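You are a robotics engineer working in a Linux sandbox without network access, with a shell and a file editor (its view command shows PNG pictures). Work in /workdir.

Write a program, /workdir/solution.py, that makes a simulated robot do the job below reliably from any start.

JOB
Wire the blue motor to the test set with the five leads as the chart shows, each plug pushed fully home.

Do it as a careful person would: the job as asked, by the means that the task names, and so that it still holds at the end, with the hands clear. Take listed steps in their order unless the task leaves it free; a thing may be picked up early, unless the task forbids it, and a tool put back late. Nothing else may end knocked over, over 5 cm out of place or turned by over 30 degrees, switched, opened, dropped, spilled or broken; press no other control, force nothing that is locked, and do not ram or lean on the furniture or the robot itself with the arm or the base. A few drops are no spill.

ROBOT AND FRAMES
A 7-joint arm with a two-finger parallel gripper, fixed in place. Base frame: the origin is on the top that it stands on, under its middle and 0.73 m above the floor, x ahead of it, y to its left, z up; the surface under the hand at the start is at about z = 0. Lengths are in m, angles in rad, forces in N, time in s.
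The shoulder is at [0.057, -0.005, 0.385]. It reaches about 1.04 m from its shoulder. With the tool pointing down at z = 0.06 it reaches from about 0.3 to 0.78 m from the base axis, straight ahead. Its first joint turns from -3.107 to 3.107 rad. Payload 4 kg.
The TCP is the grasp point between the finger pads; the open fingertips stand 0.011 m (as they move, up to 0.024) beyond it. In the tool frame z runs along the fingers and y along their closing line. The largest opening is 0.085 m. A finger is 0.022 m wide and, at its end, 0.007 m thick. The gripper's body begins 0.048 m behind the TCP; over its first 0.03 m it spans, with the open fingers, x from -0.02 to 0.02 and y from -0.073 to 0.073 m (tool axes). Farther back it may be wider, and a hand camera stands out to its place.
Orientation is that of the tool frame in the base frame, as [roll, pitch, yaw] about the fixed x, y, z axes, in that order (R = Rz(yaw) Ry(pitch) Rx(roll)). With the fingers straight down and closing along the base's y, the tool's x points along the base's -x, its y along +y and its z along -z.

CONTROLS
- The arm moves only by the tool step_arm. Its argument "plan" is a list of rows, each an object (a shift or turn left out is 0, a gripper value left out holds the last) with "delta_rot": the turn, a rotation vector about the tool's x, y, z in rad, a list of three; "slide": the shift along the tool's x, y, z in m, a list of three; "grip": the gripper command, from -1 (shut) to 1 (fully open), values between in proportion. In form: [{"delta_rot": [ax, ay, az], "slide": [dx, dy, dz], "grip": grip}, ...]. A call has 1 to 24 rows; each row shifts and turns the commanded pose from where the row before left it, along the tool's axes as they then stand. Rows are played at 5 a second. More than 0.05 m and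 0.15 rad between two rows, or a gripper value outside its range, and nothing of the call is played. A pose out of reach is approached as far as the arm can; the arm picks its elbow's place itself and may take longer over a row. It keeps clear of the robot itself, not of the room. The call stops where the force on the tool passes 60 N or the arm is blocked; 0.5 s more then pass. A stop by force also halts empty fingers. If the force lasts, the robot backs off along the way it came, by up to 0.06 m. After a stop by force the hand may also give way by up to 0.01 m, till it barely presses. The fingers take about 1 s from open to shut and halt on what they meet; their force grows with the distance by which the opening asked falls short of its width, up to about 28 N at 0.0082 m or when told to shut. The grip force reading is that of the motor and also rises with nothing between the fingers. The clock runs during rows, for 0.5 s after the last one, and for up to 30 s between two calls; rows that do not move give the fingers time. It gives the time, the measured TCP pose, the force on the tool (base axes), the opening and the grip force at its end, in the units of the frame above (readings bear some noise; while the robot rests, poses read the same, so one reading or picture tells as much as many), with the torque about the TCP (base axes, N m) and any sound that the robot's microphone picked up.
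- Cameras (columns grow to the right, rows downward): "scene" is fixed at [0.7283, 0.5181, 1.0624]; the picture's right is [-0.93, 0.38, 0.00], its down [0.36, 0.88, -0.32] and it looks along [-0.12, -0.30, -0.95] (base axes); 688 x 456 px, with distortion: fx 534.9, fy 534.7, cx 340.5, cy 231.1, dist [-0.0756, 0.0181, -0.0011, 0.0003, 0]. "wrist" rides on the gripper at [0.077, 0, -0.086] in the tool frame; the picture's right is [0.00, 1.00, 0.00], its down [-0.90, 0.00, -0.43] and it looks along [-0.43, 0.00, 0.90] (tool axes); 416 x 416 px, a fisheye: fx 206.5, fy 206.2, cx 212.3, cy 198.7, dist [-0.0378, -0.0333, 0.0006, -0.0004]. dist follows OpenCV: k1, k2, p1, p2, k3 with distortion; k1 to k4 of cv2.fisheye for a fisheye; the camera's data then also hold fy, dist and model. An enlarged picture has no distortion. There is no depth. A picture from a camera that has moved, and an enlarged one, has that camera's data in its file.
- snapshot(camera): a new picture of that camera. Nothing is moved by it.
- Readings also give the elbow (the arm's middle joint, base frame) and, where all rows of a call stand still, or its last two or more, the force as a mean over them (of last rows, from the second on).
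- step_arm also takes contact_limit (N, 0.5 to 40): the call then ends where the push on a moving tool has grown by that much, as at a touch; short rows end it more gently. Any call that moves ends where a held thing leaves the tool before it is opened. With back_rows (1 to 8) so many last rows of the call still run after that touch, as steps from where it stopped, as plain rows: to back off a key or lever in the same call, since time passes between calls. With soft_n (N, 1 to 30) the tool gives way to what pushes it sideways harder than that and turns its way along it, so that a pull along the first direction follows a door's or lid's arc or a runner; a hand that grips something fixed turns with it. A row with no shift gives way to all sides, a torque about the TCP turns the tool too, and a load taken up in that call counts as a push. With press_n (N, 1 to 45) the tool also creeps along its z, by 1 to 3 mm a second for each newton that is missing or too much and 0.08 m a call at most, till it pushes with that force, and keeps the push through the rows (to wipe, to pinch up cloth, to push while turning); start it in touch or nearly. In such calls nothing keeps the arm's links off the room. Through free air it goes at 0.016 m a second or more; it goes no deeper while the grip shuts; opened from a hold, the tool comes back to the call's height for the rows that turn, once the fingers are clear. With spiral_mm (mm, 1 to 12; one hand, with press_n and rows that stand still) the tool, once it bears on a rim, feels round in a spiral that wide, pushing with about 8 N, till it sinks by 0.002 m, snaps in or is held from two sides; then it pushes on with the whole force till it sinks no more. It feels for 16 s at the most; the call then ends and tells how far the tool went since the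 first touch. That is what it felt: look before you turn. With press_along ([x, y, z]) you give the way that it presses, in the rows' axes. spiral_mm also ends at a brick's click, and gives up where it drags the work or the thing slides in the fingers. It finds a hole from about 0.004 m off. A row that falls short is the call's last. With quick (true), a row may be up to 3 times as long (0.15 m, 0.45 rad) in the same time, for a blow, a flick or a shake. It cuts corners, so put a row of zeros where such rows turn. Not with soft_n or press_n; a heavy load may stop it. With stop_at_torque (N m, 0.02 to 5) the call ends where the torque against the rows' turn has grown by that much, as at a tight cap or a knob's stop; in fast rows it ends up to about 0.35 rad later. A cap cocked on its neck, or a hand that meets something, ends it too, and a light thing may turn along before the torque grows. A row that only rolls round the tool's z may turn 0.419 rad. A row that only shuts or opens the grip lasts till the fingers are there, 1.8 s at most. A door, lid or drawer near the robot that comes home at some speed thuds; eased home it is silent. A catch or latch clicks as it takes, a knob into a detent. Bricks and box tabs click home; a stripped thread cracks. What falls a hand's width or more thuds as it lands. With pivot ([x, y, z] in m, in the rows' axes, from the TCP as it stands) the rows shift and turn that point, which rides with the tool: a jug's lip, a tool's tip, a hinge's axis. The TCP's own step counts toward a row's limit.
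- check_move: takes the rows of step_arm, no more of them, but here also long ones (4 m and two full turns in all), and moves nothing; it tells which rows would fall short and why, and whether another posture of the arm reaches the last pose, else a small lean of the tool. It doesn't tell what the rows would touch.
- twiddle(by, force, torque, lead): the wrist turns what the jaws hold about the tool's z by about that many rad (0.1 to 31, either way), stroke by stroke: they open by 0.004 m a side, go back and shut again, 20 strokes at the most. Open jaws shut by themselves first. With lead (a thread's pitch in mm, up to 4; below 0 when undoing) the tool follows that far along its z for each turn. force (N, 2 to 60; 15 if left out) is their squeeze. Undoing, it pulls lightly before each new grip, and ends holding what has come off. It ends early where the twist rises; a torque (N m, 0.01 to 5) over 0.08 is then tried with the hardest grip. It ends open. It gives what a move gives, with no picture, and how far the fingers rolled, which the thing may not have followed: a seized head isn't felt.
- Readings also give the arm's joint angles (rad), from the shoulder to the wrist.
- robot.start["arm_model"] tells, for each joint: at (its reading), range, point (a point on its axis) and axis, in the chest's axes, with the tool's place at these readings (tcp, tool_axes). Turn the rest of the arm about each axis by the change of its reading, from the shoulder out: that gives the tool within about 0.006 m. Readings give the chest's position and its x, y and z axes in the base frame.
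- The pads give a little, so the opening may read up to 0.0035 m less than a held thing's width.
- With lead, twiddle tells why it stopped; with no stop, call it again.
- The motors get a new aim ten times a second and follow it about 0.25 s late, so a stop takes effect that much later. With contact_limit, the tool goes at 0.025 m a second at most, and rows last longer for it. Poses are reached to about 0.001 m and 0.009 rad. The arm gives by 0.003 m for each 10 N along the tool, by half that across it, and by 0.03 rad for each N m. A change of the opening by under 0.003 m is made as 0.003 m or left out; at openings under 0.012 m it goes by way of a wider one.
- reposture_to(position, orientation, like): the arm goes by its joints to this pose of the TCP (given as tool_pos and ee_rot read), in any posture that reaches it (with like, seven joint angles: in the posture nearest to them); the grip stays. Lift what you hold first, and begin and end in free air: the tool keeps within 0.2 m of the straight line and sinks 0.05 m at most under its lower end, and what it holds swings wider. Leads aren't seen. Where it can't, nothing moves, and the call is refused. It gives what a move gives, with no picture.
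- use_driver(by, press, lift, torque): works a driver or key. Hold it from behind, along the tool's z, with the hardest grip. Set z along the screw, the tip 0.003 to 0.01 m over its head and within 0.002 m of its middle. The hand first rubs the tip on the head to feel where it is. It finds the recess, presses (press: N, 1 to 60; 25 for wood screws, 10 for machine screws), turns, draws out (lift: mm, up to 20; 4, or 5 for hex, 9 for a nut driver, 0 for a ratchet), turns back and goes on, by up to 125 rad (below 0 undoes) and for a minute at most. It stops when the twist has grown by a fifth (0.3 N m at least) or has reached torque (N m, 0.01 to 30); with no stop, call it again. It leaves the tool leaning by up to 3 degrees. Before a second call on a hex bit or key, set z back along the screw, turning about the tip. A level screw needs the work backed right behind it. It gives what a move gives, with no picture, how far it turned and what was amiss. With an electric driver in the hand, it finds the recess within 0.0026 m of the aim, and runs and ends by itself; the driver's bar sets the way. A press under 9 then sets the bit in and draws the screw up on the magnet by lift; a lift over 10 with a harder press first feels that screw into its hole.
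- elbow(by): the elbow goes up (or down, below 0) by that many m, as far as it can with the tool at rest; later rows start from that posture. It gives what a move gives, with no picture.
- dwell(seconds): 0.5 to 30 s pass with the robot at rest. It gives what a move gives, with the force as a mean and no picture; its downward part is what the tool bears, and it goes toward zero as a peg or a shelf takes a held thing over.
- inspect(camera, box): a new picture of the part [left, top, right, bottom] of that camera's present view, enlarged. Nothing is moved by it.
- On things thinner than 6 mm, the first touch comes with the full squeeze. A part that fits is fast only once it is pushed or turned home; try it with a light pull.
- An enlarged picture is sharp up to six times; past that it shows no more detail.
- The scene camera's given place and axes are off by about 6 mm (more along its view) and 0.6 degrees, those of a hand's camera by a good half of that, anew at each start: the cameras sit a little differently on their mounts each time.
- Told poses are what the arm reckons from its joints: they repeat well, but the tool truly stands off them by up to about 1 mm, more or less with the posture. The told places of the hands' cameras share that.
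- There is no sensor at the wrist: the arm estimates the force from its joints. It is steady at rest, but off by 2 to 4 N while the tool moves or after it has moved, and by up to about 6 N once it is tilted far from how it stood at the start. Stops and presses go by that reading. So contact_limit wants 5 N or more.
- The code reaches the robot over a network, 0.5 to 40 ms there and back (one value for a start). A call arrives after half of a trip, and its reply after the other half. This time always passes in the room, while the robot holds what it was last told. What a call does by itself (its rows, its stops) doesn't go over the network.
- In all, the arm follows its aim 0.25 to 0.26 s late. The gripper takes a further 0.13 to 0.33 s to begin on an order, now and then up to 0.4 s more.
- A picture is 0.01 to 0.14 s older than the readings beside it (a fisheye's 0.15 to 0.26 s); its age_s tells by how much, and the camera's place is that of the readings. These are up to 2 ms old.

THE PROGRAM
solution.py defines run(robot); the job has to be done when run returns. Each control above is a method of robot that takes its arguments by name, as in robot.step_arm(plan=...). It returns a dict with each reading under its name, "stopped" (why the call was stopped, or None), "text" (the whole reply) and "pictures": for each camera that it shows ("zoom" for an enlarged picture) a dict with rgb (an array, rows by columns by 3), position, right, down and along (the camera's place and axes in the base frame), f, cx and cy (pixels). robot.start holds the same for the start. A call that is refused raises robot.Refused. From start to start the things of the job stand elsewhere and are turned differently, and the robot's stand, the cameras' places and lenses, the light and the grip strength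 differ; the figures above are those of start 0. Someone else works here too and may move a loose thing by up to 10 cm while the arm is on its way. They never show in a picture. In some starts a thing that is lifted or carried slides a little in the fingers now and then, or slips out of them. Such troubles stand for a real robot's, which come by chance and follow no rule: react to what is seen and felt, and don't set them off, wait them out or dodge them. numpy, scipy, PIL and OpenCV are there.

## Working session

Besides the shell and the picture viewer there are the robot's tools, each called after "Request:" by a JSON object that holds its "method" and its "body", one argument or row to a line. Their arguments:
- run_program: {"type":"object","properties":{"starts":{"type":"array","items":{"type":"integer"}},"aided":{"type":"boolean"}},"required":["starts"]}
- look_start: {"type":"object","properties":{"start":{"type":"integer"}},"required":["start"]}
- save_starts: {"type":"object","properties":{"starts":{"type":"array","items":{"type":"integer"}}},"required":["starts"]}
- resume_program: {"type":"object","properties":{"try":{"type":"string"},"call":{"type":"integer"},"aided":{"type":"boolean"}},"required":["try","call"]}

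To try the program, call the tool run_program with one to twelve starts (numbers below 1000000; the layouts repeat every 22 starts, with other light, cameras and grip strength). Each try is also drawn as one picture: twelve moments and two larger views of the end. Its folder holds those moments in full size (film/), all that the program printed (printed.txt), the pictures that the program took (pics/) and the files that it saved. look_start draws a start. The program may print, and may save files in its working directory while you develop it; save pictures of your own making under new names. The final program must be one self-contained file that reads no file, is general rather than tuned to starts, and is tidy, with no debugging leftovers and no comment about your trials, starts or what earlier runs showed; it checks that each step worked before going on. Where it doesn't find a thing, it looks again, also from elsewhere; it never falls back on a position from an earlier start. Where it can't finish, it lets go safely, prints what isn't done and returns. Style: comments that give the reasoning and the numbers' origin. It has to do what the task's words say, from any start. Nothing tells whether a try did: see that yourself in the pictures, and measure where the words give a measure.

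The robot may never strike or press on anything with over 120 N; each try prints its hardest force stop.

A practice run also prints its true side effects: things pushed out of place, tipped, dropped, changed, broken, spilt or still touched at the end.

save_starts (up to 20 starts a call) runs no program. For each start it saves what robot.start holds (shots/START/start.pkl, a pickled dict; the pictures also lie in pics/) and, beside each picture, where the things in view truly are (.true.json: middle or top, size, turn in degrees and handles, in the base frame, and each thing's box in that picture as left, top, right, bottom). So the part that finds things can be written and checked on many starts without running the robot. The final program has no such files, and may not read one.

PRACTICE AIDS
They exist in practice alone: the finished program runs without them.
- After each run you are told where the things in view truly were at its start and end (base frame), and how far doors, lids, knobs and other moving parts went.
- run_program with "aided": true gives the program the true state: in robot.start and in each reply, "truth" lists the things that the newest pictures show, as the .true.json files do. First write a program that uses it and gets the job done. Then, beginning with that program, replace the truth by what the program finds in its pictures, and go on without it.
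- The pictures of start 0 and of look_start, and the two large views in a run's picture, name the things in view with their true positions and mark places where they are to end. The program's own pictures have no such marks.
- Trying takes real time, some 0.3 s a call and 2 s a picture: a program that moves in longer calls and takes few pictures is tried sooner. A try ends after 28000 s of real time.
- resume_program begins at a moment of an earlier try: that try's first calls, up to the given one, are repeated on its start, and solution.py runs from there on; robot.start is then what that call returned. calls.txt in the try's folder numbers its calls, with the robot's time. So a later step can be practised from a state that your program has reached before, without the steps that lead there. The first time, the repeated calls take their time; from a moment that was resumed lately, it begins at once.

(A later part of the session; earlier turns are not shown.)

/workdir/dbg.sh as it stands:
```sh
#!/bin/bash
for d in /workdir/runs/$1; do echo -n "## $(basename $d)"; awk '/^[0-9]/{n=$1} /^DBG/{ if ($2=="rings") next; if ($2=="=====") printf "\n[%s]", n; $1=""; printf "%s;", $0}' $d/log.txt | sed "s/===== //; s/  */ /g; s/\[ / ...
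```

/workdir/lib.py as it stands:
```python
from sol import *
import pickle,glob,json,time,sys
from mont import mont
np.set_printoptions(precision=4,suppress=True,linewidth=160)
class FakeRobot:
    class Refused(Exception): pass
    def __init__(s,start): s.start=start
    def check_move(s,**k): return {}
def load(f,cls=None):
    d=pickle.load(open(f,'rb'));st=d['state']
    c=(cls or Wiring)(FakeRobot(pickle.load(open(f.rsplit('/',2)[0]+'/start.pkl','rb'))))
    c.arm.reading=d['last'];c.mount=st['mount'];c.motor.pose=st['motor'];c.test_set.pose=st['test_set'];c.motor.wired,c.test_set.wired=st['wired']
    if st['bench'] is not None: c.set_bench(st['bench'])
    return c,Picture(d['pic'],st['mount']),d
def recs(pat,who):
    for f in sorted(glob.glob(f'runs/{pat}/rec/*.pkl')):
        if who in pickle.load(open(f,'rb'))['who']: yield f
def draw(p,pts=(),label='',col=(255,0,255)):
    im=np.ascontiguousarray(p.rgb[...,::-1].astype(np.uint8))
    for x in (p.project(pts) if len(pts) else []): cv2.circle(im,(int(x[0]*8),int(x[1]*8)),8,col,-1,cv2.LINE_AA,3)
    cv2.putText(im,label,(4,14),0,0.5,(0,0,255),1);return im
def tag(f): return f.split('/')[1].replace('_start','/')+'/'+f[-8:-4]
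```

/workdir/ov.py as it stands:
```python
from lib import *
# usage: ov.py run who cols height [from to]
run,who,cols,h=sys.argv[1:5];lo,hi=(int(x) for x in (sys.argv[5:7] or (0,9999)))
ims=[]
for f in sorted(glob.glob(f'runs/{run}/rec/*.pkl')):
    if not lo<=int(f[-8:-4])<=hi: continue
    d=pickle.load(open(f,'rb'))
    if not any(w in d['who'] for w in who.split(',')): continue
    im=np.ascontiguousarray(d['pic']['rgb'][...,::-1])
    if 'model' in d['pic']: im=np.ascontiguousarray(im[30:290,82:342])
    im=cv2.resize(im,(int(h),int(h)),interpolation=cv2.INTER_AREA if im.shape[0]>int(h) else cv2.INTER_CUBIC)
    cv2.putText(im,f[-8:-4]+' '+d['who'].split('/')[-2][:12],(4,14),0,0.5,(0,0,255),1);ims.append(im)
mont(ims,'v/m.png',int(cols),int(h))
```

Request:
{"method": "run_program", "body": {
  "starts": [22,23,25,26,27,28,34,29,32,54,37,35],
  "aided": true
}}

```text
start 22: the program ran to its end; ended at 995 s after 675 calls; force stops 0; side effects: none; picture: runs/018_start22/film.png
truly, at the start (base frame, m): red test lead middle [0.563, 0.268, 0.002]; red plug middle [0.873, 0.281, 0.006], turned 30.0 degrees; red plug middle [0.254, 0.255, 0.006], turned 52.0 degrees; black test lead middle [0.631, 0.202, 0.003]; black plug middle [0.939, 0.188, 0.006], turned 84.0 degrees; black plug middle [0.326, 0.225, 0.006], turned -75.0 degrees; yellow test lead middle [0.492, 0.32, 0.002]; yellow plug middle [0.801, 0.315, 0.006], turned 62.0 degrees; yellow plug middle [0.182, 0.325, 0.006], turned 51.0 degrees; blue test lead middle [0.461, 0.215, 0.002]; blue plug middle [0.765, 0.227, 0.006], turned 109.0 degrees; blue plug middle [0.155, 0.202, 0.006], turned 93.0 degrees; green test lead middle [0.488, 0.289, 0.002]; green plug middle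 [0.796, 0.298, 0.006], turned 91.0 degrees; green plug middle [0.179, 0.295, 0.006], turned 80.0 degrees; blue motor middle [0.384, 0.061, 0.069], turned 164.0 degrees
truly, at the end (base frame, m): red test lead middle [0.54, 0.149, 0.13]; red plug middle [0.74, 0.116, 0.081], turned 85.0 degrees; red plug middle [0.416, 0.035, 0.149], turned -62.0 degrees; black test lead middle [0.531, 0.167, 0.105]; black plug middle [0.701, 0.11, 0.081], turned 98.0 degrees; black plug middle [0.371, 0.085, 0.149], turned -137.0 degrees; yellow test lead middle [0.525, 0.174, 0.111]; yellow plug middle [0.661, 0.104, 0.081], turned 143.0 degrees; yellow plug middle [0.408, 0.074, 0.149], turned -151.0 degrees; blue test lead middle [0.478, 0.018, 0.098]; blue plug middle [0.621, 0.098, 0.081], turned 99.0 degrees; blue plug middle [0.379, 0.045, 0.149], turned -107.0 degrees; green test lead middle [0.451, 0.023, 0.103]; green plug middle [0.582, 0.092, 0.081], turned 98.0 degrees; green plug middle [0.343, 0.056, 0.149], turned -92.0 degrees; motor test set middle [0.667, 0.066, 0.035], turned -172.0 degrees

start 23: the program ran to its end; ended at 739 s after 567 calls; force stops 0; side effects: none; picture: runs/018_start23/film.png
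truly, at the start (base frame, m): red test lead middle [0.685, -0.085, 0.002]; red plug middle [0.914, -0.293, 0.006], turned 7.0 degrees; red plug middle [0.456, 0.123, 0.006], turned -3.0 degrees; black test lead middle [0.599, -0.115, 0.002]; black plug middle [0.812, -0.339, 0.006], turned 15.0 degrees; black plug middle [0.385, 0.109, 0.006], turned 24.0 degrees; yellow test lead middle [0.672, -0.003, 0.002]; yellow plug middle [0.894, -0.217, 0.006], turned 19.0 degrees; yellow plug middle [0.448, 0.212, 0.006], turned 14.0 degrees; blue test lead middle [0.544, -0.002, 0.002]; blue plug middle [0.758, -0.226, 0.006], turned 12.0 degrees; blue plug middle [0.329, 0.221, 0.006], turned 30.0 degrees; green test lead middle [0.592, 0.03, 0.002]; green plug middle [0.817, -0.183, 0.006], turned 33.0 degrees; green plug middle [0.367, 0.242, 0.006], turned 35.0 degrees; blue motor middle [0.403, -0.075, 0.069], turned 155.0 degrees
truly, at the end (base frame, m): red test lead middle [0.576, -0.122, 0.125]; red plug middle [0.669, -0.299, 0.081], turned 43.0 degrees; red plug middle [0.43, -0.106, 0.149], turned -115.0 degrees; black test lead middle [0.556, -0.095, 0.117]; black plug middle [0.642, -0.269, 0.081], turned 42.0 degrees; black plug middle [0.394, -0.05, 0.149], turned -115.0 degrees; yellow test lead middle [0.576, -0.092, 0.101]; yellow plug middle [0.615, -0.24, 0.081], turned 42.0 degrees; yellow plug middle [0.428, -0.066, 0.149], turned -115.0 degrees; blue test lead middle [0.444, -0.178, 0.098]; blue plug middle [0.588, -0.21, 0.081], turned 43.0 degrees; blue plug middle [0.396, -0.09, 0.149], turned -100.0 degrees; green test lead middle [0.428, -0.161, 0.108]; green plug middle [0.561, -0.181, 0.081], turned 42.0 degrees; green plug middle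 [0.361, -0.074, 0.149], turned -100.0 degrees; motor test set middle [0.587, -0.265, 0.035], turned 132.0 degrees

start 25: the program ran to its end; ended at 1143 s after 743 calls; force stops 0; side effects: none; picture: runs/018_start25/film.png
truly, at the start (base frame, m): red test lead middle [0.602, 0.346, 0.003]; red plug middle [0.908, 0.381, 0.006], turned -87.0 degrees; red plug middle [0.295, 0.307, 0.006], turned 91.0 degrees; black test lead middle [0.621, 0.315, 0.002]; black plug middle [0.927, 0.278, 0.006], turned -113.0 degrees; black plug middle [0.316, 0.349, 0.006], turned 106.0 degrees; yellow test lead middle [0.521, 0.476, 0.002]; yellow plug middle [0.83, 0.476, 0.006], turned 63.0 degrees; yellow plug middle [0.211, 0.474, 0.006], turned 58.0 degrees; blue test lead middle [0.493, 0.365, 0.003]; blue plug middle [0.8, 0.354, 0.008], turned 88.0 degrees; blue plug middle [0.183, 0.359, 0.006], turned -88.0 degrees; green test lead middle [0.453, 0.438, 0.002]; green plug middle [0.763, 0.446, 0.006], turned 78.0 degrees; green plug middle [0.144, 0.429, 0.006], turned 80.0 degrees; wiring chart middle [0.817, -0.038, 0.133], turned 175.0 degrees
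truly, at the end (base frame, m): red test lead middle [0.573, 0.29, 0.122]; red plug middle [0.748, 0.24, 0.081], turned 81.0 degrees; red plug middle [0.43, 0.178, 0.149], turned -63.0 degrees; black test lead middle [0.537, 0.261, 0.137]; black plug middle [0.709, 0.247, 0.081], turned 82.0 degrees; black plug middle [0.374, 0.216, 0.149], turned -84.0 degrees; yellow test lead middle [0.524, 0.247, 0.136]; yellow plug middle [0.669, 0.253, 0.081], turned 82.0 degrees; yellow plug middle [0.412, 0.215, 0.149], turned -77.0 degrees; blue test lead middle [0.568, 0.279, 0.123]; blue plug middle [0.63, 0.259, 0.081], turned -149.0 degrees; blue plug middle [0.392, 0.179, 0.149], turned -63.0 degrees; green test lead middle [0.413, 0.279, 0.098]; green plug middle [0.59, 0.266, 0.081], turned 82.0 degrees; green plug middle [0.354, 0.181, 0.149], turned -45.0 degrees; motor test set middle [0.663, 0.215, 0.035], turned 171.0 degrees

start 26: the program ran to its end; ended at 934 s after 675 calls; force stops 0; side effects: none; picture: runs/018_start26/film.png
truly, at the start (base frame, m): red test lead middle [0.573, 0.286, 0.003]; red plug middle [0.88, 0.258, 0.006], turned 64.0 degrees; red plug middle [0.275, 0.353, 0.006], turned 73.0 degrees; black test lead middle [0.586, 0.328, 0.002]; black plug middle [0.885, 0.363, 0.006], turned 78.0 degrees; black plug middle [0.286, 0.292, 0.006], turned -33.0 degrees; yellow test lead middle [0.487, 0.433, 0.002]; yellow plug middle [0.796, 0.429, 0.006], turned 62.0 degrees; yellow plug middle [0.177, 0.437, 0.006], turned 57.0 degrees; blue test lead middle [0.494, 0.321, 0.005]; blue plug middle [0.797, 0.315, 0.006], turned -100.0 degrees; blue plug middle [0.19, 0.339, 0.006], turned 77.0 degrees; green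 test lead middle [0.49, 0.402, 0.002]; green plug middle [0.8, 0.4, 0.006], turned 76.0 degrees; green plug middle [0.181, 0.402, 0.006], turned 78.0 degrees; blue motor middle [0.381, 0.143, 0.069], turned -163.0 degrees
truly, at the end (base frame, m): red test lead middle [0.541, 0.245, 0.119]; red plug middle [0.735, 0.2, 0.081], turned 129.0 degrees; red plug middle [0.423, 0.138, 0.149], turned -102.0 degrees; black test lead middle [0.502, 0.247, 0.102]; black plug middle [0.695, 0.204, 0.081], turned 84.0 degrees; black plug middle [0.358, 0.155, 0.149], turned -73.0 degrees; yellow test lead middle [0.5, 0.254, 0.095]; yellow plug middle [0.656, 0.209, 0.081], turned 84.0 degrees; yellow plug middle [0.394, 0.166, 0.149], turned -73.0 degrees; blue test lead middle [0.469, 0.245, 0.105]; blue plug middle [0.616, 0.213, 0.081], turned 173.0 degrees; blue plug middle [0.386, 0.126, 0.149], turned -132.0 degrees; green test lead middle [0.421, 0.238, 0.106]; green plug middle [0.576, 0.218, 0.081], turned 84.0 degrees; green plug middle [0.35, 0.115, 0.149], turned -57.0 degrees; motor test set middle [0.651, 0.171, 0.035], turned 174.0 degrees

start 27: the program ran to its end; ended at 916 s after 610 calls; force stops 0; side effects: none; picture: runs/018_start27/film.png
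truly, at the start (base frame, m): red test lead middle [0.601, -0.034, 0.003]; red plug middle [0.81, -0.262, 0.006], turned -60.0 degrees; red plug middle [0.395, 0.198, 0.007], turned 127.0 degrees; black test lead middle [0.489, -0.033, 0.003]; black plug middle [0.718, -0.24, 0.006], turned 42.0 degrees; black plug middle [0.263, 0.178, 0.006], turned -126.0 degrees; yellow test lead middle [0.672, -0.024, 0.002]; yellow plug middle [0.869, -0.263, 0.006], turned 22.0 degrees; yellow plug middle [0.474, 0.213, 0.006], turned -4.0 degrees; blue test lead middle [0.581, -0.128, 0.002]; blue plug middle [0.769, -0.365, 0.006], turned -73.0 degrees; blue plug middle [0.407, 0.115, 0.006], turned 44.0 degrees; green test lead middle [0.546, 0.054, 0.002]; green plug middle [0.788, -0.139, 0.007], turned 145.0 degrees; green plug middle [0.312, 0.255, 0.006], turned 39.0 degrees; blue motor middle [0.344, -0.05, 0.069], turned 144.0 degrees
truly, at the end (base frame, m): red test lead middle [0.519, -0.113, 0.117]; red plug middle [0.616, -0.291, 0.081], turned 98.0 degrees; red plug middle [0.365, -0.087, 0.149], turned -140.0 degrees; black test lead middle [0.488, -0.083, 0.107]; black plug middle [0.591, -0.259, 0.081], turned 38.0 degrees; black plug middle [0.34, -0.024, 0.149], turned -112.0 degrees; yellow test lead middle [0.509, -0.075, 0.095]; yellow plug middle [0.566, -0.228, 0.081], turned 24.0 degrees; yellow plug middle [0.371, -0.046, 0.149], turned -81.0 degrees; blue test lead middle [0.484, -0.07, 0.095]; blue plug middle [0.541, -0.196, 0.081], turned 37.0 degrees; blue plug middle [0.334, -0.064, 0.149], turned -156.0 degrees; green test lead middle [0.436, -0.031, 0.099]; green plug middle [0.516, -0.165, 0.081], turned 38.0 degrees; green plug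 middle [0.304, -0.042, 0.15], turned -81.0 degrees; motor test set middle [0.536, -0.251, 0.035], turned 128.0 degrees

start 28: the program ran to its end; ended at 948 s after 649 calls; force stops 0; side effects: none; picture: runs/018_start28/film.png
truly, at the start (base frame, m): red test lead middle [0.563, 0.249, 0.008]; red plug middle [0.871, 0.229, 0.006], turned 90.0 degrees; red plug middle [0.255, 0.264, 0.006], turned -87.0 degrees; black test lead middle [0.627, 0.254, 0.005]; black plug middle [0.935, 0.282, 0.006], turned 90.0 degrees; black plug middle [0.322, 0.199, 0.007], turned -81.0 degrees; yellow test lead middle [0.557, 0.323, 0.002]; yellow plug middle [0.866, 0.308, 0.006], turned 61.0 degrees; yellow plug middle [0.248, 0.337, 0.006], turned 47.0 degrees; blue test lead middle [0.465, 0.235, 0.002]; blue plug middle [0.772, 0.222, 0.006], turned 104.0 degrees; blue plug middle [0.158, 0.247, 0.006], turned 88.0 degrees; green test lead middle [0.433, 0.294, 0.002]; green plug middle [0.742, 0.295, 0.006], turned 78.0 degrees; green plug middle [0.123, 0.292, 0.006], turned 79.0 degrees; blue motor middle [0.365, 0.095, 0.069], turned 174.0 degrees
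truly, at the end (base frame, m): red test lead middle [0.542, 0.153, 0.105]; red plug middle [0.723, 0.1, 0.081], turned -52.0 degrees; red plug middle [0.401, 0.074, 0.149], turned 129.0 degrees; black test lead middle [0.515, 0.159, 0.097]; black plug middle [0.683, 0.105, 0.081], turned -51.0 degrees; black plug middle [0.348, 0.116, 0.149], turned 10.0 degrees; yellow test lead middle [0.497, 0.18, 0.102]; yellow plug middle [0.643, 0.11, 0.081], turned 83.0 degrees; yellow plug middle [0.386, 0.112, 0.149], turned -96.0 degrees; blue test lead middle [0.478, 0.174, 0.097]; blue plug middle [0.604, 0.115, 0.081], turned 82.0 degrees; blue plug middle [0.364, 0.078, 0.15], turned -97.0 degrees; green test lead middle [0.42, 0.174, 0.096]; green plug middle [0.564, 0.12, 0.081], turned 83.0 degrees; green plug middle [0.326, 0.082, 0.149], turned -81.0 degrees; motor test set middle [0.638, 0.072, 0.035], turned 173.0 degrees

start 34: the program ran to its end; ended at 1561 s after 1058 calls; force stops 0; side effects: te yellow lead a on the floor; te yellow lead b on the floor; picture: runs/018_start34/film.png
truly, at the start (base frame, m): red test lead middle [0.547, 0.364, 0.002]; red plug middle [0.856, 0.377, 0.006], turned 64.0 degrees; red plug middle [0.237, 0.359, 0.006], turned 57.0 degrees; black test lead middle [0.581, 0.316, 0.003]; black plug middle [0.884, 0.331, 0.006], turned -87.0 degrees; black plug middle [0.278, 0.295, 0.006], turned -71.0 degrees; yellow test lead middle [0.495, 0.436, 0.002]; yellow plug middle [0.804, 0.435, 0.006], turned 63.0 degrees; yellow plug middle [0.185, 0.436, 0.006], turned 55.0 degrees; blue test lead middle [0.459, 0.297, 0.003]; blue plug middle [0.768, 0.322, 0.006], turned -78.0 degrees; blue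 plug middle [0.15, 0.271, 0.006], turned 87.0 degrees; green test lead middle [0.46, 0.384, 0.002]; green plug middle [0.767, 0.417, 0.006], turned 77.0 degrees; green plug middle [0.15, 0.379, 0.006], turned 65.0 degrees; wiring chart middle [0.597, -0.056, 0.133], turned -172.0 degrees
truly, at the end (base frame, m): red test lead middle [0.547, 0.371, 0.002]; red plug middle [0.856, 0.376, 0.006], turned -21.0 degrees; red plug middle [0.238, 0.361, 0.006], turned 47.0 degrees; black test lead middle [0.504, 0.277, 0.099]; black plug middle [0.677, 0.216, 0.082], turned 99.0 degrees; black plug middle [0.355, 0.208, 0.149], turned -88.0 degrees; yellow test lead middle [0.705, 0.48, -0.725]; yellow plug middle [0.514, 0.61, -0.724], turned 73.0 degrees; yellow plug middle [0.613, 0.469, -0.723], turned 50.0 degrees; blue test lead middle [0.432, 0.28, 0.043]; blue plug middle [0.598, 0.205, 0.081], turned 99.0 degrees; blue plug middle [0.153, 0.274, 0.006], turned 93.0 degrees; green test lead middle [0.419, 0.275, 0.111]; green plug middle [0.558, 0.199, 0.081], turned 98.0 degrees; green plug middle [0.329, 0.178, 0.149], turned -88.0 degrees; motor test set middle [0.643, 0.173, 0.035], turned -172.0 degrees

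start 29: the program crashed; ended at 17 s after 12 calls; force stops 0; side effects: none; picture: runs/018_start29/film.png
truly, at the start (base frame, m): red test lead middle [0.451, 0.414, 0.002]; red plug middle [0.757, 0.432, 0.006], turned 85.0 degrees; red plug middle [0.145, 0.396, 0.006], turned 67.0 degrees; black test lead middle [0.365, 0.294, 0.002]; black plug middle [0.673, 0.325, 0.006], turned 67.0 degrees; yellow test lead middle [0.486, 0.382, 0.005]; yellow plug middle [0.783, 0.37, 0.006], turned 85.0 degrees; yellow plug middle [0.203, 0.464, 0.006], turned -108.0 degrees; blue test lead middle [0.315, 0.355, 0.002]; blue plug middle [0.624, 0.361, 0.006], turned 51.0 degrees; blue plug middle [0.005, 0.348, 0.006], turned 77.0 degrees; green test lead middle [0.343, 0.432, 0.002]; green plug middle [0.652, 0.449, 0.006], turned 77.0 degrees; green plug middle [0.035, 0.414, 0.006], turned 84.0 degrees; wiring chart middle [0.686, -0.011, 0.133], turned -176.0 degrees; motor test set middle [0.55, 0.208, 0.035], turned -174.0 degrees
truly, at the end (base frame, m): red test lead middle [0.451, 0.414, 0.002]; red plug middle [0.757, 0.432, 0.006], turned 85.0 degrees; red plug middle [0.145, 0.396, 0.006], turned 67.0 degrees; black test lead middle [0.365, 0.294, 0.002]; black plug middle [0.673, 0.325, 0.006], turned 67.0 degrees; yellow test lead middle [0.486, 0.382, 0.005]; yellow plug middle [0.783, 0.37, 0.006], turned 85.0 degrees; yellow plug middle [0.203, 0.464, 0.006], turned -108.0 degrees; blue test lead middle [0.315, 0.355, 0.002]; blue plug middle [0.624, 0.361, 0.006], turned 51.0 degrees; blue plug middle [0.005, 0.348, 0.006], turned 77.0 degrees; green test lead middle [0.343, 0.432, 0.002]; green plug middle [0.652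, 0.449, 0.006], turned 77.0 degrees; green plug middle [0.035, 0.414, 0.006], turned 84.0 degrees; wiring chart middle [0.686, -0.011, 0.133], turned -176.0 degrees
Traceback (most recent call last):
  File "/workdir/exp.py", line 20, in run
    import trap;trap.go(c,n)
                ~~~~~~~^^^^^
  File "/workdir/trap.py", line 60, in go
    c.survey();c.measure_edge()
    ~~~~~~~~^^
  File "/workdir/sol.py", line 1021, in survey
    self.find_devices()
    ~~~~~~~~~~~~~~~~~^^
  File "/workdir/sol.py", line 1000, in find_devices
    self.look_down(centre, 0.37, rad(toward + side))
    ~~~~~~~~~~~~~~^^^^^^^^^^^^^^^^^^^^^^^^^^^^^^^^^^
  File "/workdir/sol.py", line 979, in look_down
    return self.go_to(view_pose(target, distance, side + rad(swing), CAMERA_TILT - aim + rad(lean), aim)
           ~~~~~~~~~~^^^^^^^^^^^^^^^^^^^^^^^^^^^^^^^^^^^^^^^^^^^^^^^^^^^^^^^^^^^^^^^^^^^^^^^^^^^^^^^^^^^
  File "/workdir/sol.py", line 971, in go_to
    if self.arm.travel(way, boxes):
       ~~~~~~~~~~~~~~~^^^^^^^^^^^^
  File "/workdir/sol.py", line 438, in travel
    self.move(way[:1])
    ~~~~~~~~~^^^^^^^^^
  File "/workdir/sol.py", line 382, in move
    raise Trouble("the arm fell short")
sol.Trouble: the arm fell short

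start 32: the program crashed; ended at 96 s after 79 calls; force stops 0; side effects: none; picture: runs/018_start32/film.png
truly, at the start (base frame, m): red test lead middle [0.62, 0.329, 0.004]; red plug middle [0.927, 0.304, 0.006], turned 81.0 degrees; red plug middle [0.315, 0.371, 0.006], turned 69.0 degrees; black test lead middle [0.48, 0.227, 0.002]; black plug middle [0.786, 0.278, 0.006], turned 71.0 degrees; black plug middle [0.175, 0.176, 0.006], turned 80.0 degrees; yellow test lead middle [0.491, 0.432, 0.002]; yellow plug middle [0.8, 0.436, 0.006], turned 63.0 degrees; yellow plug middle [0.181, 0.428, 0.006], turned 59.0 degrees; blue test lead middle [0.552, 0.35, 0.002]; blue plug middle [0.858, 0.372, 0.006], turned -87.0 degrees; blue plug middle [0.244, 0.338, 0.006], turned 66.0 degrees; green test lead middle [0.45, 0.333, 0.004]; green plug middle [0.754, 0.386, 0.007], turned -169.0 degrees; green plug middle [0.145, 0.29, 0.006], turned 96.0 degrees; blue motor middle [0.376, 0.194, 0.069], turned -175.0 degrees
truly, at the end (base frame, m): red test lead middle [0.62, 0.329, 0.004]; red plug middle [0.927, 0.304, 0.006], turned 81.0 degrees; red plug middle [0.315, 0.371, 0.006], turned 69.0 degrees; black test lead middle [0.48, 0.227, 0.002]; black plug middle [0.786, 0.278, 0.006], turned 71.0 degrees; black plug middle [0.175, 0.176, 0.006], turned 80.0 degrees; yellow test lead middle [0.491, 0.432, 0.002]; yellow plug middle [0.8, 0.436, 0.006], turned 63.0 degrees; yellow plug middle [0.181, 0.428, 0.006], turned 59.0 degrees; blue test lead middle [0.552, 0.35, 0.002]; blue plug middle [0.858, 0.372, 0.006], turned -87.0 degrees; blue plug middle [0.244, 0.338, 0.006], turned 66.0 degrees; green test lead middle [0.45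, 0.333, 0.004]; green plug middle [0.754, 0.386, 0.007], turned -169.0 degrees; green plug middle [0.145, 0.29, 0.006], turned 96.0 degrees; blue motor middle [0.376, 0.194, 0.069], turned -175.0 degrees
Traceback (most recent call last):
  File "/workdir/exp.py", line 20, in run
    import trap;trap.go(c,n)
                ~~~~~~~^^^^^
  File "/workdir/trap.py", line 62, in go
    else: lift(c,0 if n==32 else rad(-45),rad(35))
          ~~~~^^^^^^^^^^^^^^^^^^^^^^^^^^^^^^^^^^^^
  File "/workdir/trap.py", line 29, in lift
    ok=arm.travel(way,STAND+c.backdrop+[BENCH]);out('DBG travel',ok)
  File "/workdir/sol.py", line 449, in travel
    if self.swing(path) and self.reaches(way):
                            ~~~~~~~~~~~~^^^^^
  File "/workdir/sol.py", line 393, in reaches
    return not self.robot.check_move(plan=self.rows([self.pose] + list(way))).get("would fall short")
               ~~~~~~~~~~~~~~~~~~~~~^^^^^^^^^^^^^^^^^^^^^^^^^^^^^^^^^^^^^^^^^
  File "/workdir/rec.py", line 17, in call
    try: r=f(**k)
           ~^^^^^
Refused: the rows must be a list of 1 to 24 entries

start 54: the program crashed; ended at 83 s after 70 calls; force stops 0; side effects: none; picture: runs/018_start54/film.png
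truly, at the start (base frame, m): red test lead middle [0.62, 0.329, 0.004]; red plug middle [0.927, 0.304, 0.006], turned 81.0 degrees; red plug middle [0.315, 0.371, 0.006], turned 69.0 degrees; black test lead middle [0.481, 0.227, 0.002]; black plug middle [0.786, 0.277, 0.006], turned 70.0 degrees; black plug middle [0.175, 0.176, 0.006], turned 80.0 degrees; yellow test lead middle [0.491, 0.432, 0.002]; yellow plug middle [0.801, 0.436, 0.006], turned 63.0 degrees; yellow plug middle [0.182, 0.428, 0.006], turned 58.0 degrees; blue test lead middle [0.552, 0.35, 0.002]; blue plug middle [0.858, 0.371, 0.006], turned -87.0 degrees; blue plug middle [0.244, 0.338, 0.006], turned 66.0 degrees; green test lead middle [0.451, 0.333, 0.004]; green plug middle [0.754, 0.386, 0.007], turned -169.0 degrees; green plug middle [0.146, 0.29, 0.006], turned 96.0 degrees; blue motor middle [0.376, 0.194, 0.069], turned -175.0 degrees
truly, at the end (base frame, m): red test lead middle [0.62, 0.329, 0.004]; red plug middle [0.927, 0.304, 0.006], turned 81.0 degrees; red plug middle [0.315, 0.371, 0.006], turned 69.0 degrees; black test lead middle [0.481, 0.227, 0.002]; black plug middle [0.786, 0.277, 0.006], turned 70.0 degrees; black plug middle [0.175, 0.176, 0.006], turned 80.0 degrees; yellow test lead middle [0.491, 0.432, 0.002]; yellow plug middle [0.801, 0.436, 0.006], turned 63.0 degrees; yellow plug middle [0.182, 0.428, 0.006], turned 58.0 degrees; blue test lead middle [0.552, 0.35, 0.002]; blue plug middle [0.858, 0.371, 0.006], turned -87.0 degrees; blue plug middle [0.244, 0.338, 0.006], turned 66.0 degrees; green test lead middle [0.451, 0.333, 0.004]; green plug middle [0.754, 0.386, 0.007], turned -169.0 degrees; green plug middle [0.146, 0.29, 0.006],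 turned 96.0 degrees; blue motor middle [0.376, 0.194, 0.069], turned -175.0 degrees
Traceback (most recent call last):
  File "/workdir/exp.py", line 20, in run
    import trap;trap.go(c,n)
                ~~~~~~~^^^^^
  File "/workdir/trap.py", line 62, in go
    else: lift(c,0 if n==32 else rad(-45),rad(35))
          ~~~~^^^^^^^^^^^^^^^^^^^^^^^^^^^^^^^^^^^^
  File "/workdir/trap.py", line 29, in lift
    ok=arm.travel(way,STAND+c.backdrop+[BENCH]);out('DBG travel',ok)
  File "/workdir/sol.py", line 449, in travel
    if self.swing(path) and self.reaches(way):
                            ~~~~~~~~~~~~^^^^^
  File "/workdir/sol.py", line 393, in reaches
    return not self.robot.check_move(plan=self.rows([self.pose] + list(way))).get("would fall short")
               ~~~~~~~~~~~~~~~~~~~~~^^^^^^^^^^^^^^^^^^^^^^^^^^^^^^^^^^^^^^^^^
  File "/workdir/rec.py", line 17, in call
    try: r=f(**k)
           ~^^^^^
Refused: the rows must be a list of 1 to 24 entries

start 37: the program crashed; ended at 92 s after 77 calls; force stops 0; side effects: none; picture: runs/018_start37/film.png
truly, at the start (base frame, m): red test lead middle [0.605, 0.305, 0.002]; red plug middle [0.914, 0.29, 0.006], turned 55.0 degrees; red plug middle [0.295, 0.32, 0.006], turned 44.0 degrees; black test lead middle [0.512, 0.173, 0.002]; black plug middle [0.813, 0.231, 0.006], turned 92.0 degrees; black plug middle [0.212, 0.106, 0.006], turned 102.0 degrees; yellow test lead middle [0.498, 0.389, 0.002]; yellow plug middle [0.808, 0.39, 0.006], turned 63.0 degrees; yellow plug middle [0.189, 0.388, 0.006], turned 58.0 degrees; blue test lead middle [0.448, 0.287, 0.002]; blue plug middle [0.755, 0.262, 0.006], turned -30.0 degrees; blue plug middle [0.139, 0.288, 0.006], turned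 78.0 degrees; green test lead middle [0.489, 0.344, 0.002]; green plug middle [0.798, 0.344, 0.006], turned 77.0 degrees; green plug middle [0.179, 0.343, 0.006], turned 78.0 degrees; blue motor middle [0.384, 0.135, 0.069], turned -178.0 degrees
truly, at the end (base frame, m): red test lead middle [0.605, 0.305, 0.002]; red plug middle [0.914, 0.29, 0.006], turned 55.0 degrees; red plug middle [0.295, 0.32, 0.006], turned 44.0 degrees; black test lead middle [0.512, 0.173, 0.002]; black plug middle [0.813, 0.231, 0.006], turned 92.0 degrees; black plug middle [0.212, 0.106, 0.006], turned 102.0 degrees; yellow test lead middle [0.498, 0.389, 0.002]; yellow plug middle [0.808, 0.39, 0.006], turned 63.0 degrees; yellow plug middle [0.189, 0.388, 0.006], turned 58.0 degrees; blue test lead middle [0.448, 0.287, 0.002]; blue plug middle [0.755, 0.262, 0.006], turned -30.0 degrees; blue plug middle [0.139, 0.288, 0.006], turned 78.0 degrees; green test lead middle [0.489, 0.344, 0.002]; green plug middle [0.798, 0.344, 0.006], turned 77.0 degrees; green plug middle [0.179, 0.343, 0.006], turned 78.0 degrees; blue motor middle [0.384, 0.135, 0.069], turned -178.0 degrees
Traceback (most recent call last):
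  File "/workdir/exp.py", line 20, in run
    import trap;trap.go(c,n)
                ~~~~~~~^^^^^
  File "/workdir/trap.py", line 62, in go
    else: lift(c,0 if n==32 else rad(-45),rad(35))
          ~~~~^^^^^^^^^^^^^^^^^^^^^^^^^^^^^^^^^^^^
  File "/workdir/trap.py", line 29, in lift
    ok=arm.travel(way,STAND+c.backdrop+[BENCH]);out('DBG travel',ok)
  File "/workdir/sol.py", line 449, in travel
    if self.swing(path) and self.reaches(way):
                            ~~~~~~~~~~~~^^^^^
  File "/workdir/sol.py", line 393, in reaches
    return not self.robot.check_move(plan=self.rows([self.pose] + list(way))).get("would fall short")
               ~~~~~~~~~~~~~~~~~~~~~^^^^^^^^^^^^^^^^^^^^^^^^^^^^^^^^^^^^^^^^^
  File "/workdir/rec.py", line 17, in call
    try: r=f(**k)
           ~^^^^^
Refused: the rows must be a list of 1 to 24 entries

start 35: the program ran to its end; ended at 221 s after 177 calls; force stops 0; side effects: none; picture: runs/018_start35/film.png
truly, at the start (base frame, m): red test lead middle [0.47, 0.303, 0.003]; red plug middle [0.779, 0.307, 0.006], turned -80.0 degrees; red plug middle [0.16, 0.306, 0.006], turned 84.0 degrees; black test lead middle [0.55, 0.184, 0.002]; black plug middle [0.852, 0.115, 0.006], turned -104.0 degrees; black plug middle [0.248, 0.25, 0.011], turned -62.0 degrees; yellow test lead middle [0.593, 0.362, 0.002]; yellow plug middle [0.902, 0.351, 0.006], turned 61.0 degrees; yellow plug middle [0.283, 0.372, 0.006], turned 49.0 degrees; blue test lead middle [0.428, 0.27, 0.003]; blue plug middle [0.733, 0.26, 0.006], turned 102.0 degrees; blue plug middle [0.127, 0.27, 0.006], turned 94.0 degrees; green test lead middle [0.435, 0.295, 0.002]; green plug middle [0.738, 0.341, 0.006], turned 64.0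 degrees; green plug middle [0.137, 0.221, 0.006], turned 69.0 degrees; wiring chart middle [0.686, -0.104, 0.133], turned -175.0 degrees
truly, at the end (base frame, m): red test lead middle [0.47, 0.303, 0.003]; red plug middle [0.779, 0.307, 0.006], turned -81.0 degrees; red plug middle [0.16, 0.306, 0.006], turned 85.0 degrees; black test lead middle [0.55, 0.185, 0.003]; black plug middle [0.852, 0.115, 0.006], turned -100.0 degrees; black plug middle [0.25, 0.247, 0.011], turned -57.0 degrees; yellow test lead middle [0.593, 0.362, 0.002]; yellow plug middle [0.902, 0.351, 0.006], turned 61.0 degrees; yellow plug middle [0.283, 0.372, 0.006], turned 49.0 degrees; blue test lead middle [0.429, 0.271, 0.003]; blue plug middle [0.735, 0.26, 0.006], turned 90.0 degrees; blue plug middle [0.126, 0.27, 0.006], turned 96.0 degrees; green test lead middle [0.434, 0.295, 0.002]; green plug middle [0.738, 0.341, 0.006], turned 61.0 degrees; green plug middle [0.137, 0.221, 0.006], turned 87.0 degrees; blue motor middle [0.326, 0.154, 0.069], turned -179.0 degrees
```

```bash
cd /workdir; ./dbg.sh '018_start34'; ./dbg.sh '018_start35'; cat runs/018_start29/log.txt | cut -c1-220
```

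```text
## 018_start34
[74] black set; over [2.4 -0. -2.4]; push False -11.4; circle False -12.3 [-1.6,-5.5,24.7]; circle False -13.2 [-12.5,-6.7,29.0]; circle True -16.9 [-12.8,-7.1,3.5];
[119] black motor; nogrip [(0,0,40,-26)]; rough [.015,.018,.349,.0,1.0,.004] [[-.38,-.17],[-.38,-.17],[-.41,-.16]];
[163] black motor; nogrip [(1,0,13,1)]; rough [.015,.018,.0,.0,.0,.0] [[-.41,-.16],[-.41,-.16],[-.41,-.16]];
[200] black motor; nogrip [(1,0,9,2)]; rough [.015,.018,.0,.0,.0,.0] [[-.41,-.15],[-.41,-.15],[-.46,-.14]];
[233] black motor; !! the arm stopped: stopped in row 7: the held thing left the tool;
[259] black motor; over [-.2 0. -.8]; push True -8.8;
[296] yellow set; nogrip [(0,0,0,108)]; rough [.0,.013,.349,.0,.0,.0] [[.17,-.03],[.07,-.03],[.06,-.13]];
[328] yellow set; !! no loose yellow plug is to be seen;
[371] yellow set; !! no loose yellow plug is to be seen;
[409] yellow set; !! no loose yellow plug is to be seen;
[447] yellow motor; !! no loose yellow plug is to be seen;
[496] yellow motor; !! no loose yellow plug is to be seen;
[542] yellow motor; !! no loose yellow plug is to be seen;
[588] yellow motor; !! no loose yellow plug is to be seen;
[634] yellow set; !! no loose yellow plug is to be seen;
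[674] yellow set; !! no loose yellow plug is to be seen;
[712] yellow set; !! no loose yellow plug is to be seen;
[751] yellow motor; !! no loose yellow plug is to be seen;
[800] yellow motor; !! no loose yellow plug is to be seen;
[846] yellow motor; !! no loose yellow plug is to be seen;
[892] green set; nogrip [(0,0,36,82)]; rough [.0,.013,.349,.0,.0,.0] [[.13,-.05],[.08,-.06],[.08,-.12]];
[924] green set; over [-.9 .4 .3]; push True -11.5;
[962] green motor; over [.4 .4 .2]; push True -8.8;
[1009] blue set; nogrip [(1,0,75,-14)]; rough [.015,.018,.349,-.209,.0,.0] [[.13,-.14],[.13,-.14],[.11,-.13]]; slip -.6; over [.8 -.2 -.9]; push False -7.2; circle True -12.0 [-8.8,-5.4,25.5];
[1058] blue motor;
[1058] END 5 t 1561.1 real 925;

## 018_start35 peel True [-.373 .113 -.024] [-.1 .5 -2.9] .0137; peel True [-.372 .112 -.003] [2.2 -.5 -3.5] .0137; peel True [-.353 .123 .003] [-1.5 -.9 -1.9] .0137; peel True [-.333 .132 .011] [-.1 .2 -2.8] .0137; peel True [-.315 .142 .018] [-1.1 -.6 -1.7] .0137; peel True [-.296 .151 .025] [-1.1 -.6 -1.5] .0137; peel True [-.277 .162 .032] [-1.4 .2 -1.1] .0137; peel True [-.257 .17 .039] [-.7 -.3 -1.7] .0137; peel True [-.238 .181 .046] [.1 .7 -1.7] .0137; peel True [-.219 .19 .052] [-1.2 -1.2 -1.1] .0137; peel True [-.2 .2 .061] [-.2 .2 -1. ] .0137; peel True [-.18 .207 .066] [-1.4 .3 -.4] .0137; peel True [-.16 .213 .073] [-2.7 -1.4 -1.8] .0137; peel True [-.14 .22 .08] [-1.3 -.4 -1.2] .0137; peel True [-.121 .227 .087] [-1.3 .2 -1.4] .0137; peel True [-.1 .234 .093] [-.5 -1.4 -1.3] .0137; peel True [-.078 .241 .099] [-.3 -1.5 -2.9] .0137; peel True [-.076 .24 .101] [-.6 -1.5 -4. ] .0137; peel True [-.073 .239 .102] [-1.4 -2.8 -4.6] .0137; peel True [-.07 .239 .103] [-.8 -3.9 -5.1] .0137; peel True [-.068 .239 .105] [-1.1 -2.2 -4.3] .0127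; peel True [-.068 .238 .104] [-.9 -2.2 -3.9] .0127; peel True [-.059 .238 .104] [-1.9 -4.3 -5.9] .0127; peel True [-.059 .239 .105] [-1.5 -4.3 -6.7] .0127; peel True [-.058 .238 .105] [-2. -4.3 -7.1] .0127; peel True [-.057 .238 .105] [-2.4 -4.3 -7.5] .0127; peel True [-.051 .237 .109] [-3.1 -6. -8.9] .0131; peel True [-.05 .237 .11 ] [-4.1 -6.5 -9.6] .0131; peel True [-.049 .237 .112] [-3.9 -5.8 -1.2] .0131; peel True [-.047 .237 .113] [-3.7 -5.6 -9. ] .0131; peel True [-.047 .236 .118] [-4.8 -5.2 -5.2] .0131; peel True [-.043 .235 .12 ] [-3.1 -7.4 -10. ] .0131; peel True [-.043 .235 .124] [-2.4 -6.5 -8.6] .0131; peel True [-.042 .234 .126] [-3.1 -7.9 -8.6] .0131;
[177] END 0 t 22.6 real 212;

2 step t 5.1 p [0.5198, 0.0903, 0.3203] F [-0.9, -1.1, 0.0] gap 0.0851 q [-0.4, 0.6, -0.9, 1.6, 0.5, 1.2, 1.9] own/go_to/travel/move/attempt/play 
3 step t 6.6 p [0.4936, 0.0975, 0.3349] F [-0.2, -0.4, 0.1] gap 0.0851 q [-0.4, 0.5, -0.8, 1.7, 0.3, 1.1, 1.4] own/go_to/travel/move/attempt/play 
4 step t 8.1 p [0.4669, 0.1039, 0.3489] F [0.5, 0.0, -1.2] gap 0.0851 q [-0.3, 0.3, -0.7, 1.8, 0.2, 1.0, 0.9] own/go_to/travel/move/attempt/play 
5 step t 9.7 p [0.4407, 0.1105, 0.3627] F [0.1, -0.8, -0.4] gap 0.0851 q [-0.2, 0.2, -0.6, 1.9, 0.1, 1.0, 0.3] own/go_to/travel/move/attempt/play 
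6 step t 10.8 p [0.425, 0.1142, 0.3716] F [0.4, 0.3, -1.1] gap 0.0851 q [-0.2, 0.1, -0.5, 1.9, 0.1, 1.0, -0.1] own/go_to/travel/move/attempt/play 
7 step t 11.6 p [0.425, 0.1142, 0.3717] F [0.2, 0.6, -0.8] gap 0.0851 q [-0.2, 0.1, -0.5, 1.9, 0.1, 1.0, -0.1] /look_down/go_to/move/attempt/play 
8 dwel t 12.6 p [0.4251, 0.1142, 0.3716] F [0.7, 0.0, -0.6] gap 0.0851 q [-0.2, 0.1, -0.5, 1.9, 0.1, 1.0, -0.1] /find_devices/look_down/go_to/rest 
9 pic wrist f 206.5 survey/find_devices/snapshot
11 step t 16.3 p [0.4164, -0.0752, 0.3704] F [-0.8, -0.1, 0.3] gap 0.0851 q [-0.5, 0.1, -0.3, 1.9, 0.0, 1.0, 0.0] own/go_to/travel/move/attempt/play 
12 step t 17.2 p [0.4227, -0.1159, 0.3738] F [5.6, 41.2, 6.3] gap 0.0803 q [-0.5, 0.1, -0.2, 1.9, 0.0, 1.0, -0.1] own/go_to/travel/move/attempt/play 
DBG ===== END 0 t 17.2 real 17
```

```bash
cd /workdir; ./dbg.sh '018_start2[235678]' | sed 's/ over \[[^]]*\];//g; s/push True [-0-9.]*;/OK/g' | cut -c1-330
```

```text
## 018_start22
[68] black set; OK
[119] black motor; OK
[164] yellow set; nogrip [(0,0,-5,96)]; rough [.0,.013,.611,.0,.0,.0] [[.15,-.04],[.08,-.04],[.19,-.11]];
[199] yellow set; OK
[242] yellow motor; push False -3.3; circle False -3.8 [-5.1,-1.5,26.4]; circle False -4.0 [-4.8,-2.5,28.7]; circle False -4.3 [-4.7,-3.3,33.7]; spiral -.002; OK
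[306] green set; nogrip [(0,0,21,72)]; rough [.0,.013,.349,.0,.0,.0] [[.14,-.06],[.09,-.06],[.08,-.11]];
[340] green set; OK
[382] green motor; OK
[427] blue set; OK
[471] blue motor; OK
[516] red set; nogrip [(0,0,1000,53)]; rough [.015,.018,.611,.0,.0,.0] [[.22,-.07],[.22,-.07],[.21,-.09]];
[542] red set; OK
[577] red motor; OK
[675] END 10 t 994.7 real 854;

## 018_start23
[67] black set; nogrip [(1,0,29,-1)]; rough [.015,.018,.611,.0,.0,.0] [[.22,-.18],[.22,-.18],[.22,-.16]]; slip -1.4; OK
[111] black motor; nogrip [(1,0,14,2)]; rough [.015,.018,.0,.0,.0,.0] [[-.42,-.16],[-.42,-.16],[-.42,-.17]]; slip -.7; OK
[162] yellow set; nogrip [(0,0,19,115)]; rough [.0,.013,.611,.0,.0,.0] [[.19,-.04],[.14,-.04],[.16,-.12]];
[190] yellow set; OK
[228] yellow motor; OK
[266] green set; OK
[306] green motor; OK
[351] blue set; OK
[387] blue motor; OK
[434] red set; OK
[475] red motor; OK
[567] END 10 t 738.7 real 707;

## 018_start25
[73] black set; OK
[117] black motor; OK
[166] yellow set; push False -3.5; circle False -5.2 [-1.1,-4.1,25.8]; circle False -5.7 [-12.6,-5.0,29.5]; circle False -5.9 [-15.1,-5.8,33.8]; push False -5.3; circle True -11.5 [-12.3,-5.5,24.9];
[227] yellow motor; OK
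[268] green set; push False -7.6; circle True -11.4 [-1.1,-5.6,26.5];
[315] green motor; push False -5.5; circle True -8.8 [-1.3,-6.2,25.3];
[364] blue set; nogrip [(0,0,74,19)]; rough [.0,.013,.611,.0,.0,.0] [[.15,-.16],[.0,-.14],[.12,-.12]];
[399] blue set; !! the plug has slid in the fingers;
[443] blue set; nogrip [(0,0,1000,9)]; rough [.0,.013,.349,.0,.0,.0] [[.03,-.15],[-.03,-.14],[.08,-.12]];
[475] blue set; OK
[513] blue motor; OK
[555] red set; OK
[606] red motor; nogrip [(1,0,1000,-10)]; rough [.008,.018,.611,.209,1.0,.0] [[-.36,-.21],[-.36,-.21],[-.36,-.17]];
[638] red motor; OK
[743] END 10 t 1143.4 real 1014;

## 018_start26
[67] black set; OK
[109] black motor; OK
[155] yellow set; spiral -.0008; OK
[199] yellow motor; !! the arm stopped: stopped in row 8: the held thing left the tool;
[231] yellow motor; nogrip [(0,0,4,126)]; rough [.015,.018,.0,.0,.0,.004] [[-.43,-.08],[-.43,-.08],[-.44,-.16]]; slip .2; OK
[275] green set; nogrip [(0,0,32,96)]; rough [.0,.013,.349,.0,.0,.0] [[.16,-.07],[.09,-.07],[.12,-.11]];
[308] green set; OK
[346] green motor; OK
[393] blue set; nogrip [(1,0,67,-7)]; rough [.015,.018,.349,.0,.0,.0] [[.14,-.14],[.14,-.14],[.12,-.14]]; slip 7.4; slip 9.3; slip 3.1; !! the cable keeps drawing the plug out of the pads;
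[442] blue set; OK
[482] blue motor; OK
[529] red set; nogrip [(1,0,1000,0)]; rough [.015,.018,.611,.0,.0,.0] [[.24,-.2],[.24,-.2],[.26,-.18]]; slip -4.4; slip 1.7; OK
[582] red motor; OK
[675] END 10 t 933.5 real 829;

## 018_start27
[69] black set; nogrip [(1,0,56,-2)]; rough [.015,.018,.0,.0,.0,.0] [[.13,-.18],[.13,-.18],[.12,-.18]]; slip -1.5; OK
[117] black motor; nogrip [(1,0,15,-16)]; rough [.015,.018,.0,.0,.0,.0] [[-.43,-.19],[-.43,-.19],[-.43,-.17]]; slip -.7; OK
[170] yellow set; OK
[223] yellow motor; OK
[267] green set; OK
[314] green motor; OK
[363] blue set; OK
[417] blue motor; nogrip [(0,0,29,23)]; rough [.015,.018,.0,.0,.0,.004] [[-.37,-.14],[-.37,-.14],[-.39,-.17]]; slip 1.4; OK
[468] red set; OK
[512] red motor; OK
[610] END 10 t 915.6 real 824;

## 018_start28
[68] black set; OK
[111] black motor; nogrip [(1,0,38,-19)]; rake -.0004 [-.34,-.16];
[136] black motor; nogrip [(0,0,13,6)]; rough [.015,.018,.0,.0,.0,.004] [[-.35,-.12],[-.35,-.12],[-.35,-.07]]; slip -.1; spiral .0017; OK
[191] yellow set; OK
[239] yellow motor; OK
[282] green set; OK
[329] green motor; OK
[381] blue set; nogrip [(0,0,6,20)]; rough [.0,.013,.0,.0,.0,.0] [[.14,-.15],[.06,-.14],[.07,-.12]];
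[419] blue set; OK
[457] blue motor; OK
[505] red set; OK
[551] red motor; OK
[649] END 10 t 947.9 real 785;
```

```bash
cd /workdir; awk '$1>=296 && $1<=335 || /^DBG/ && n>=296 && n<=335 {print} /^[0-9]/{n=$1}' runs/018_start34/log.txt | sed 's/ q \[[^]]*\]//' | cut -c1-170 | sed -n 8,45p; python ov.py 018_start34 overlook,look_along,look_closer 3 400 296 340
```

```text
303 step t 425.4 p [0.722, 0.3365, 0.2817] F [-0.8, 0.3, -2.6] gap 0.022 /look_down/go_to/move/attempt/play 
304 dwel t 426.4 p [0.722, 0.3368, 0.2817] F [-0.8, 0.3, -2.6] gap 0.022 plug/overlook/look_down/go_to/rest 
305 pic wrist f 206.5 work/connect/find_plug/overlook/snapshot
306 pic zoom f 958.0 rk/connect/find_plug/look_closer/enlarge
DBG nogrip [(0, 0, 0, 108)]
308 step t 431.2 p [0.6247, 0.4343, 0.2752] F [0.4, -0.3, -1.6] gap 0.022 own/go_to/travel/move/attempt/play 
309 step t 432.1 p [0.6242, 0.4348, 0.2677] F [0.0, 0.3, 0.4] gap 0.022 /look_down/go_to/move/attempt/play 
310 dwel t 433.1 p [0.6242, 0.4349, 0.2676] F [-0.7, -0.1, -0.6] gap 0.022 ds/look_along/look_down/go_to/rest 
311 pic zoom f 476.4 aside/<genexpr>/holds/look_along/enlarge
312 repo t 437.2 p [0.7103, 0.433, 0.276] F [-1.2, -0.3, -2.0] gap 0.022 rk/connect/take_aside/travel/swing ['like [0.0, -0.0, -0.0, 0.01, -0.0, 0.0, 0.0]']
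314 step t 437.9 p [0.7103, 0.433, 0.2759] F [-1.2, -0.3, -2.0] gap 0.022 ake_aside/travel/move/attempt/play 
DBG rough [0.0, 0.013, 0.349, 0.0, 0.0, 0.0] [[0.17, -0.03], [0.07, -0.03], [0.06, -0.13]]
315 step t 439.1 p [0.7103, 0.4329, 0.2757] F [-1.7, -0.3, -1.9] gap 0.013 ct/take_aside/pick_up/open_to/play 
316 step t 440.7 p [0.7102, 0.4339, 0.0936] F [-0.2, -0.1, -1.3] gap 0.013 ke_aside/pick_up/move/attempt/play 
317 step t 441.5 p [0.7127, 0.4342, 0.0595] F [1.2, 0.5, 0.1] gap 0.013 ke_aside/pick_up/move/attempt/play 
318 step t 443.0 p [0.7099, 0.4312, 0.0395] F [-0.6, -0.5, -0.9] gap 0.013 ick_up/settle_at/move/attempt/play 
319 step t 443.7 p [0.7097, 0.4333, 0.0426] F [-0.5, 0.2, -0.5] gap 0.013 ick_up/settle_at/move/attempt/play 
320 step t 444.4 p [0.7098, 0.4332, 0.0426] F [-0.7, 0.1, -0.6] gap 0.013 ick_up/settle_at/move/attempt/play 
321 step t 445.9 p [0.7098, 0.4333, 0.0428] F [-2.2, 0.7, -0.7] gap 0.013 ick_up/settle_at/move/attempt/play 
322 step t 447.7 p [0.7117, 0.4331, 0.0265] F [-1.2, -0.9, 4.8] gap 0.013 aside/pick_up/shut_on/attempt/play 
323 step t 449.2 p [0.712, 0.4334, 0.0263] F [-0.8, -0.7, 5.1] gap 0.0029 aside/pick_up/shut_on/open_to/play 
324 step t 451.6 p [0.7189, 0.3343, 0.1512] F [-1.9, 0.8, -2.6] gap 0.0029 take_aside/carry/move/attempt/play 
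325 step t 453.6 p [0.5987, 0.3344, 0.0381] F [-0.3, 0.8, -0.3] gap 0.0029 take_aside/carry/move/attempt/play 
326 step t 454.7 p [0.6006, 0.3342, 0.027] F [-0.2, -0.3, -0.6] gap 0.0029 nect/take_aside/lower/attempt/play 
327 step t 455.8 p [0.6005, 0.3344, 0.027] F [-0.1, -0.3, -0.6] gap 0.0119 ect/take_aside/let_go/open_to/play 
328 step t 456.8 p [0.6008, 0.3351, 0.0573] F [-0.3, -0.3, -2.0] gap 0.0119 ect/take_aside/let_go/attempt/play 
DBG ===== yellow test set
329 step t 459.1 p [0.6009, 0.3351, 0.239] F [-0.7, 0.0, 0.0] gap 0.0119 /look_down/go_to/rise/attempt/play ['heard: thud, thud']
330 step t 459.8 p [0.6008, 0.3355, 0.2752] F [0.5, 0.0, -1.7] gap 0.0119 /look_down/go_to/rise/attempt/play 
331 repo t 463.6 p [0.7172, 0.3419, 0.2825] F [0.3, -0.2, -2.2] gap 0.0119 rlook/look_down/go_to/travel/swing ['like [-0.0, 0.0, -0.0, -0.0, -0.0, -0.0, -0.0]']
332 repo t 464.5 p [0.7222, 0.337, 0.2813] F [-0.5, 0.1, -1.6] gap 0.0119 rlook/look_down/go_to/travel/swing ['like [0.0, -0.01, -0.0, 0.02, 0.0, 0.01, 0.01]']
334 step t 465.5 p [0.722, 0.3366, 0.2816] F [-1.3, 0.2, -1.4] gap 0.0119 own/go_to/travel/move/attempt/play 
335 step t 466.3 p [0.7218, 0.3365, 0.2816] F [-1.2, 0.2, -1.7] gap 0.0119 /look_down/go_to/move/attempt/play 
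```

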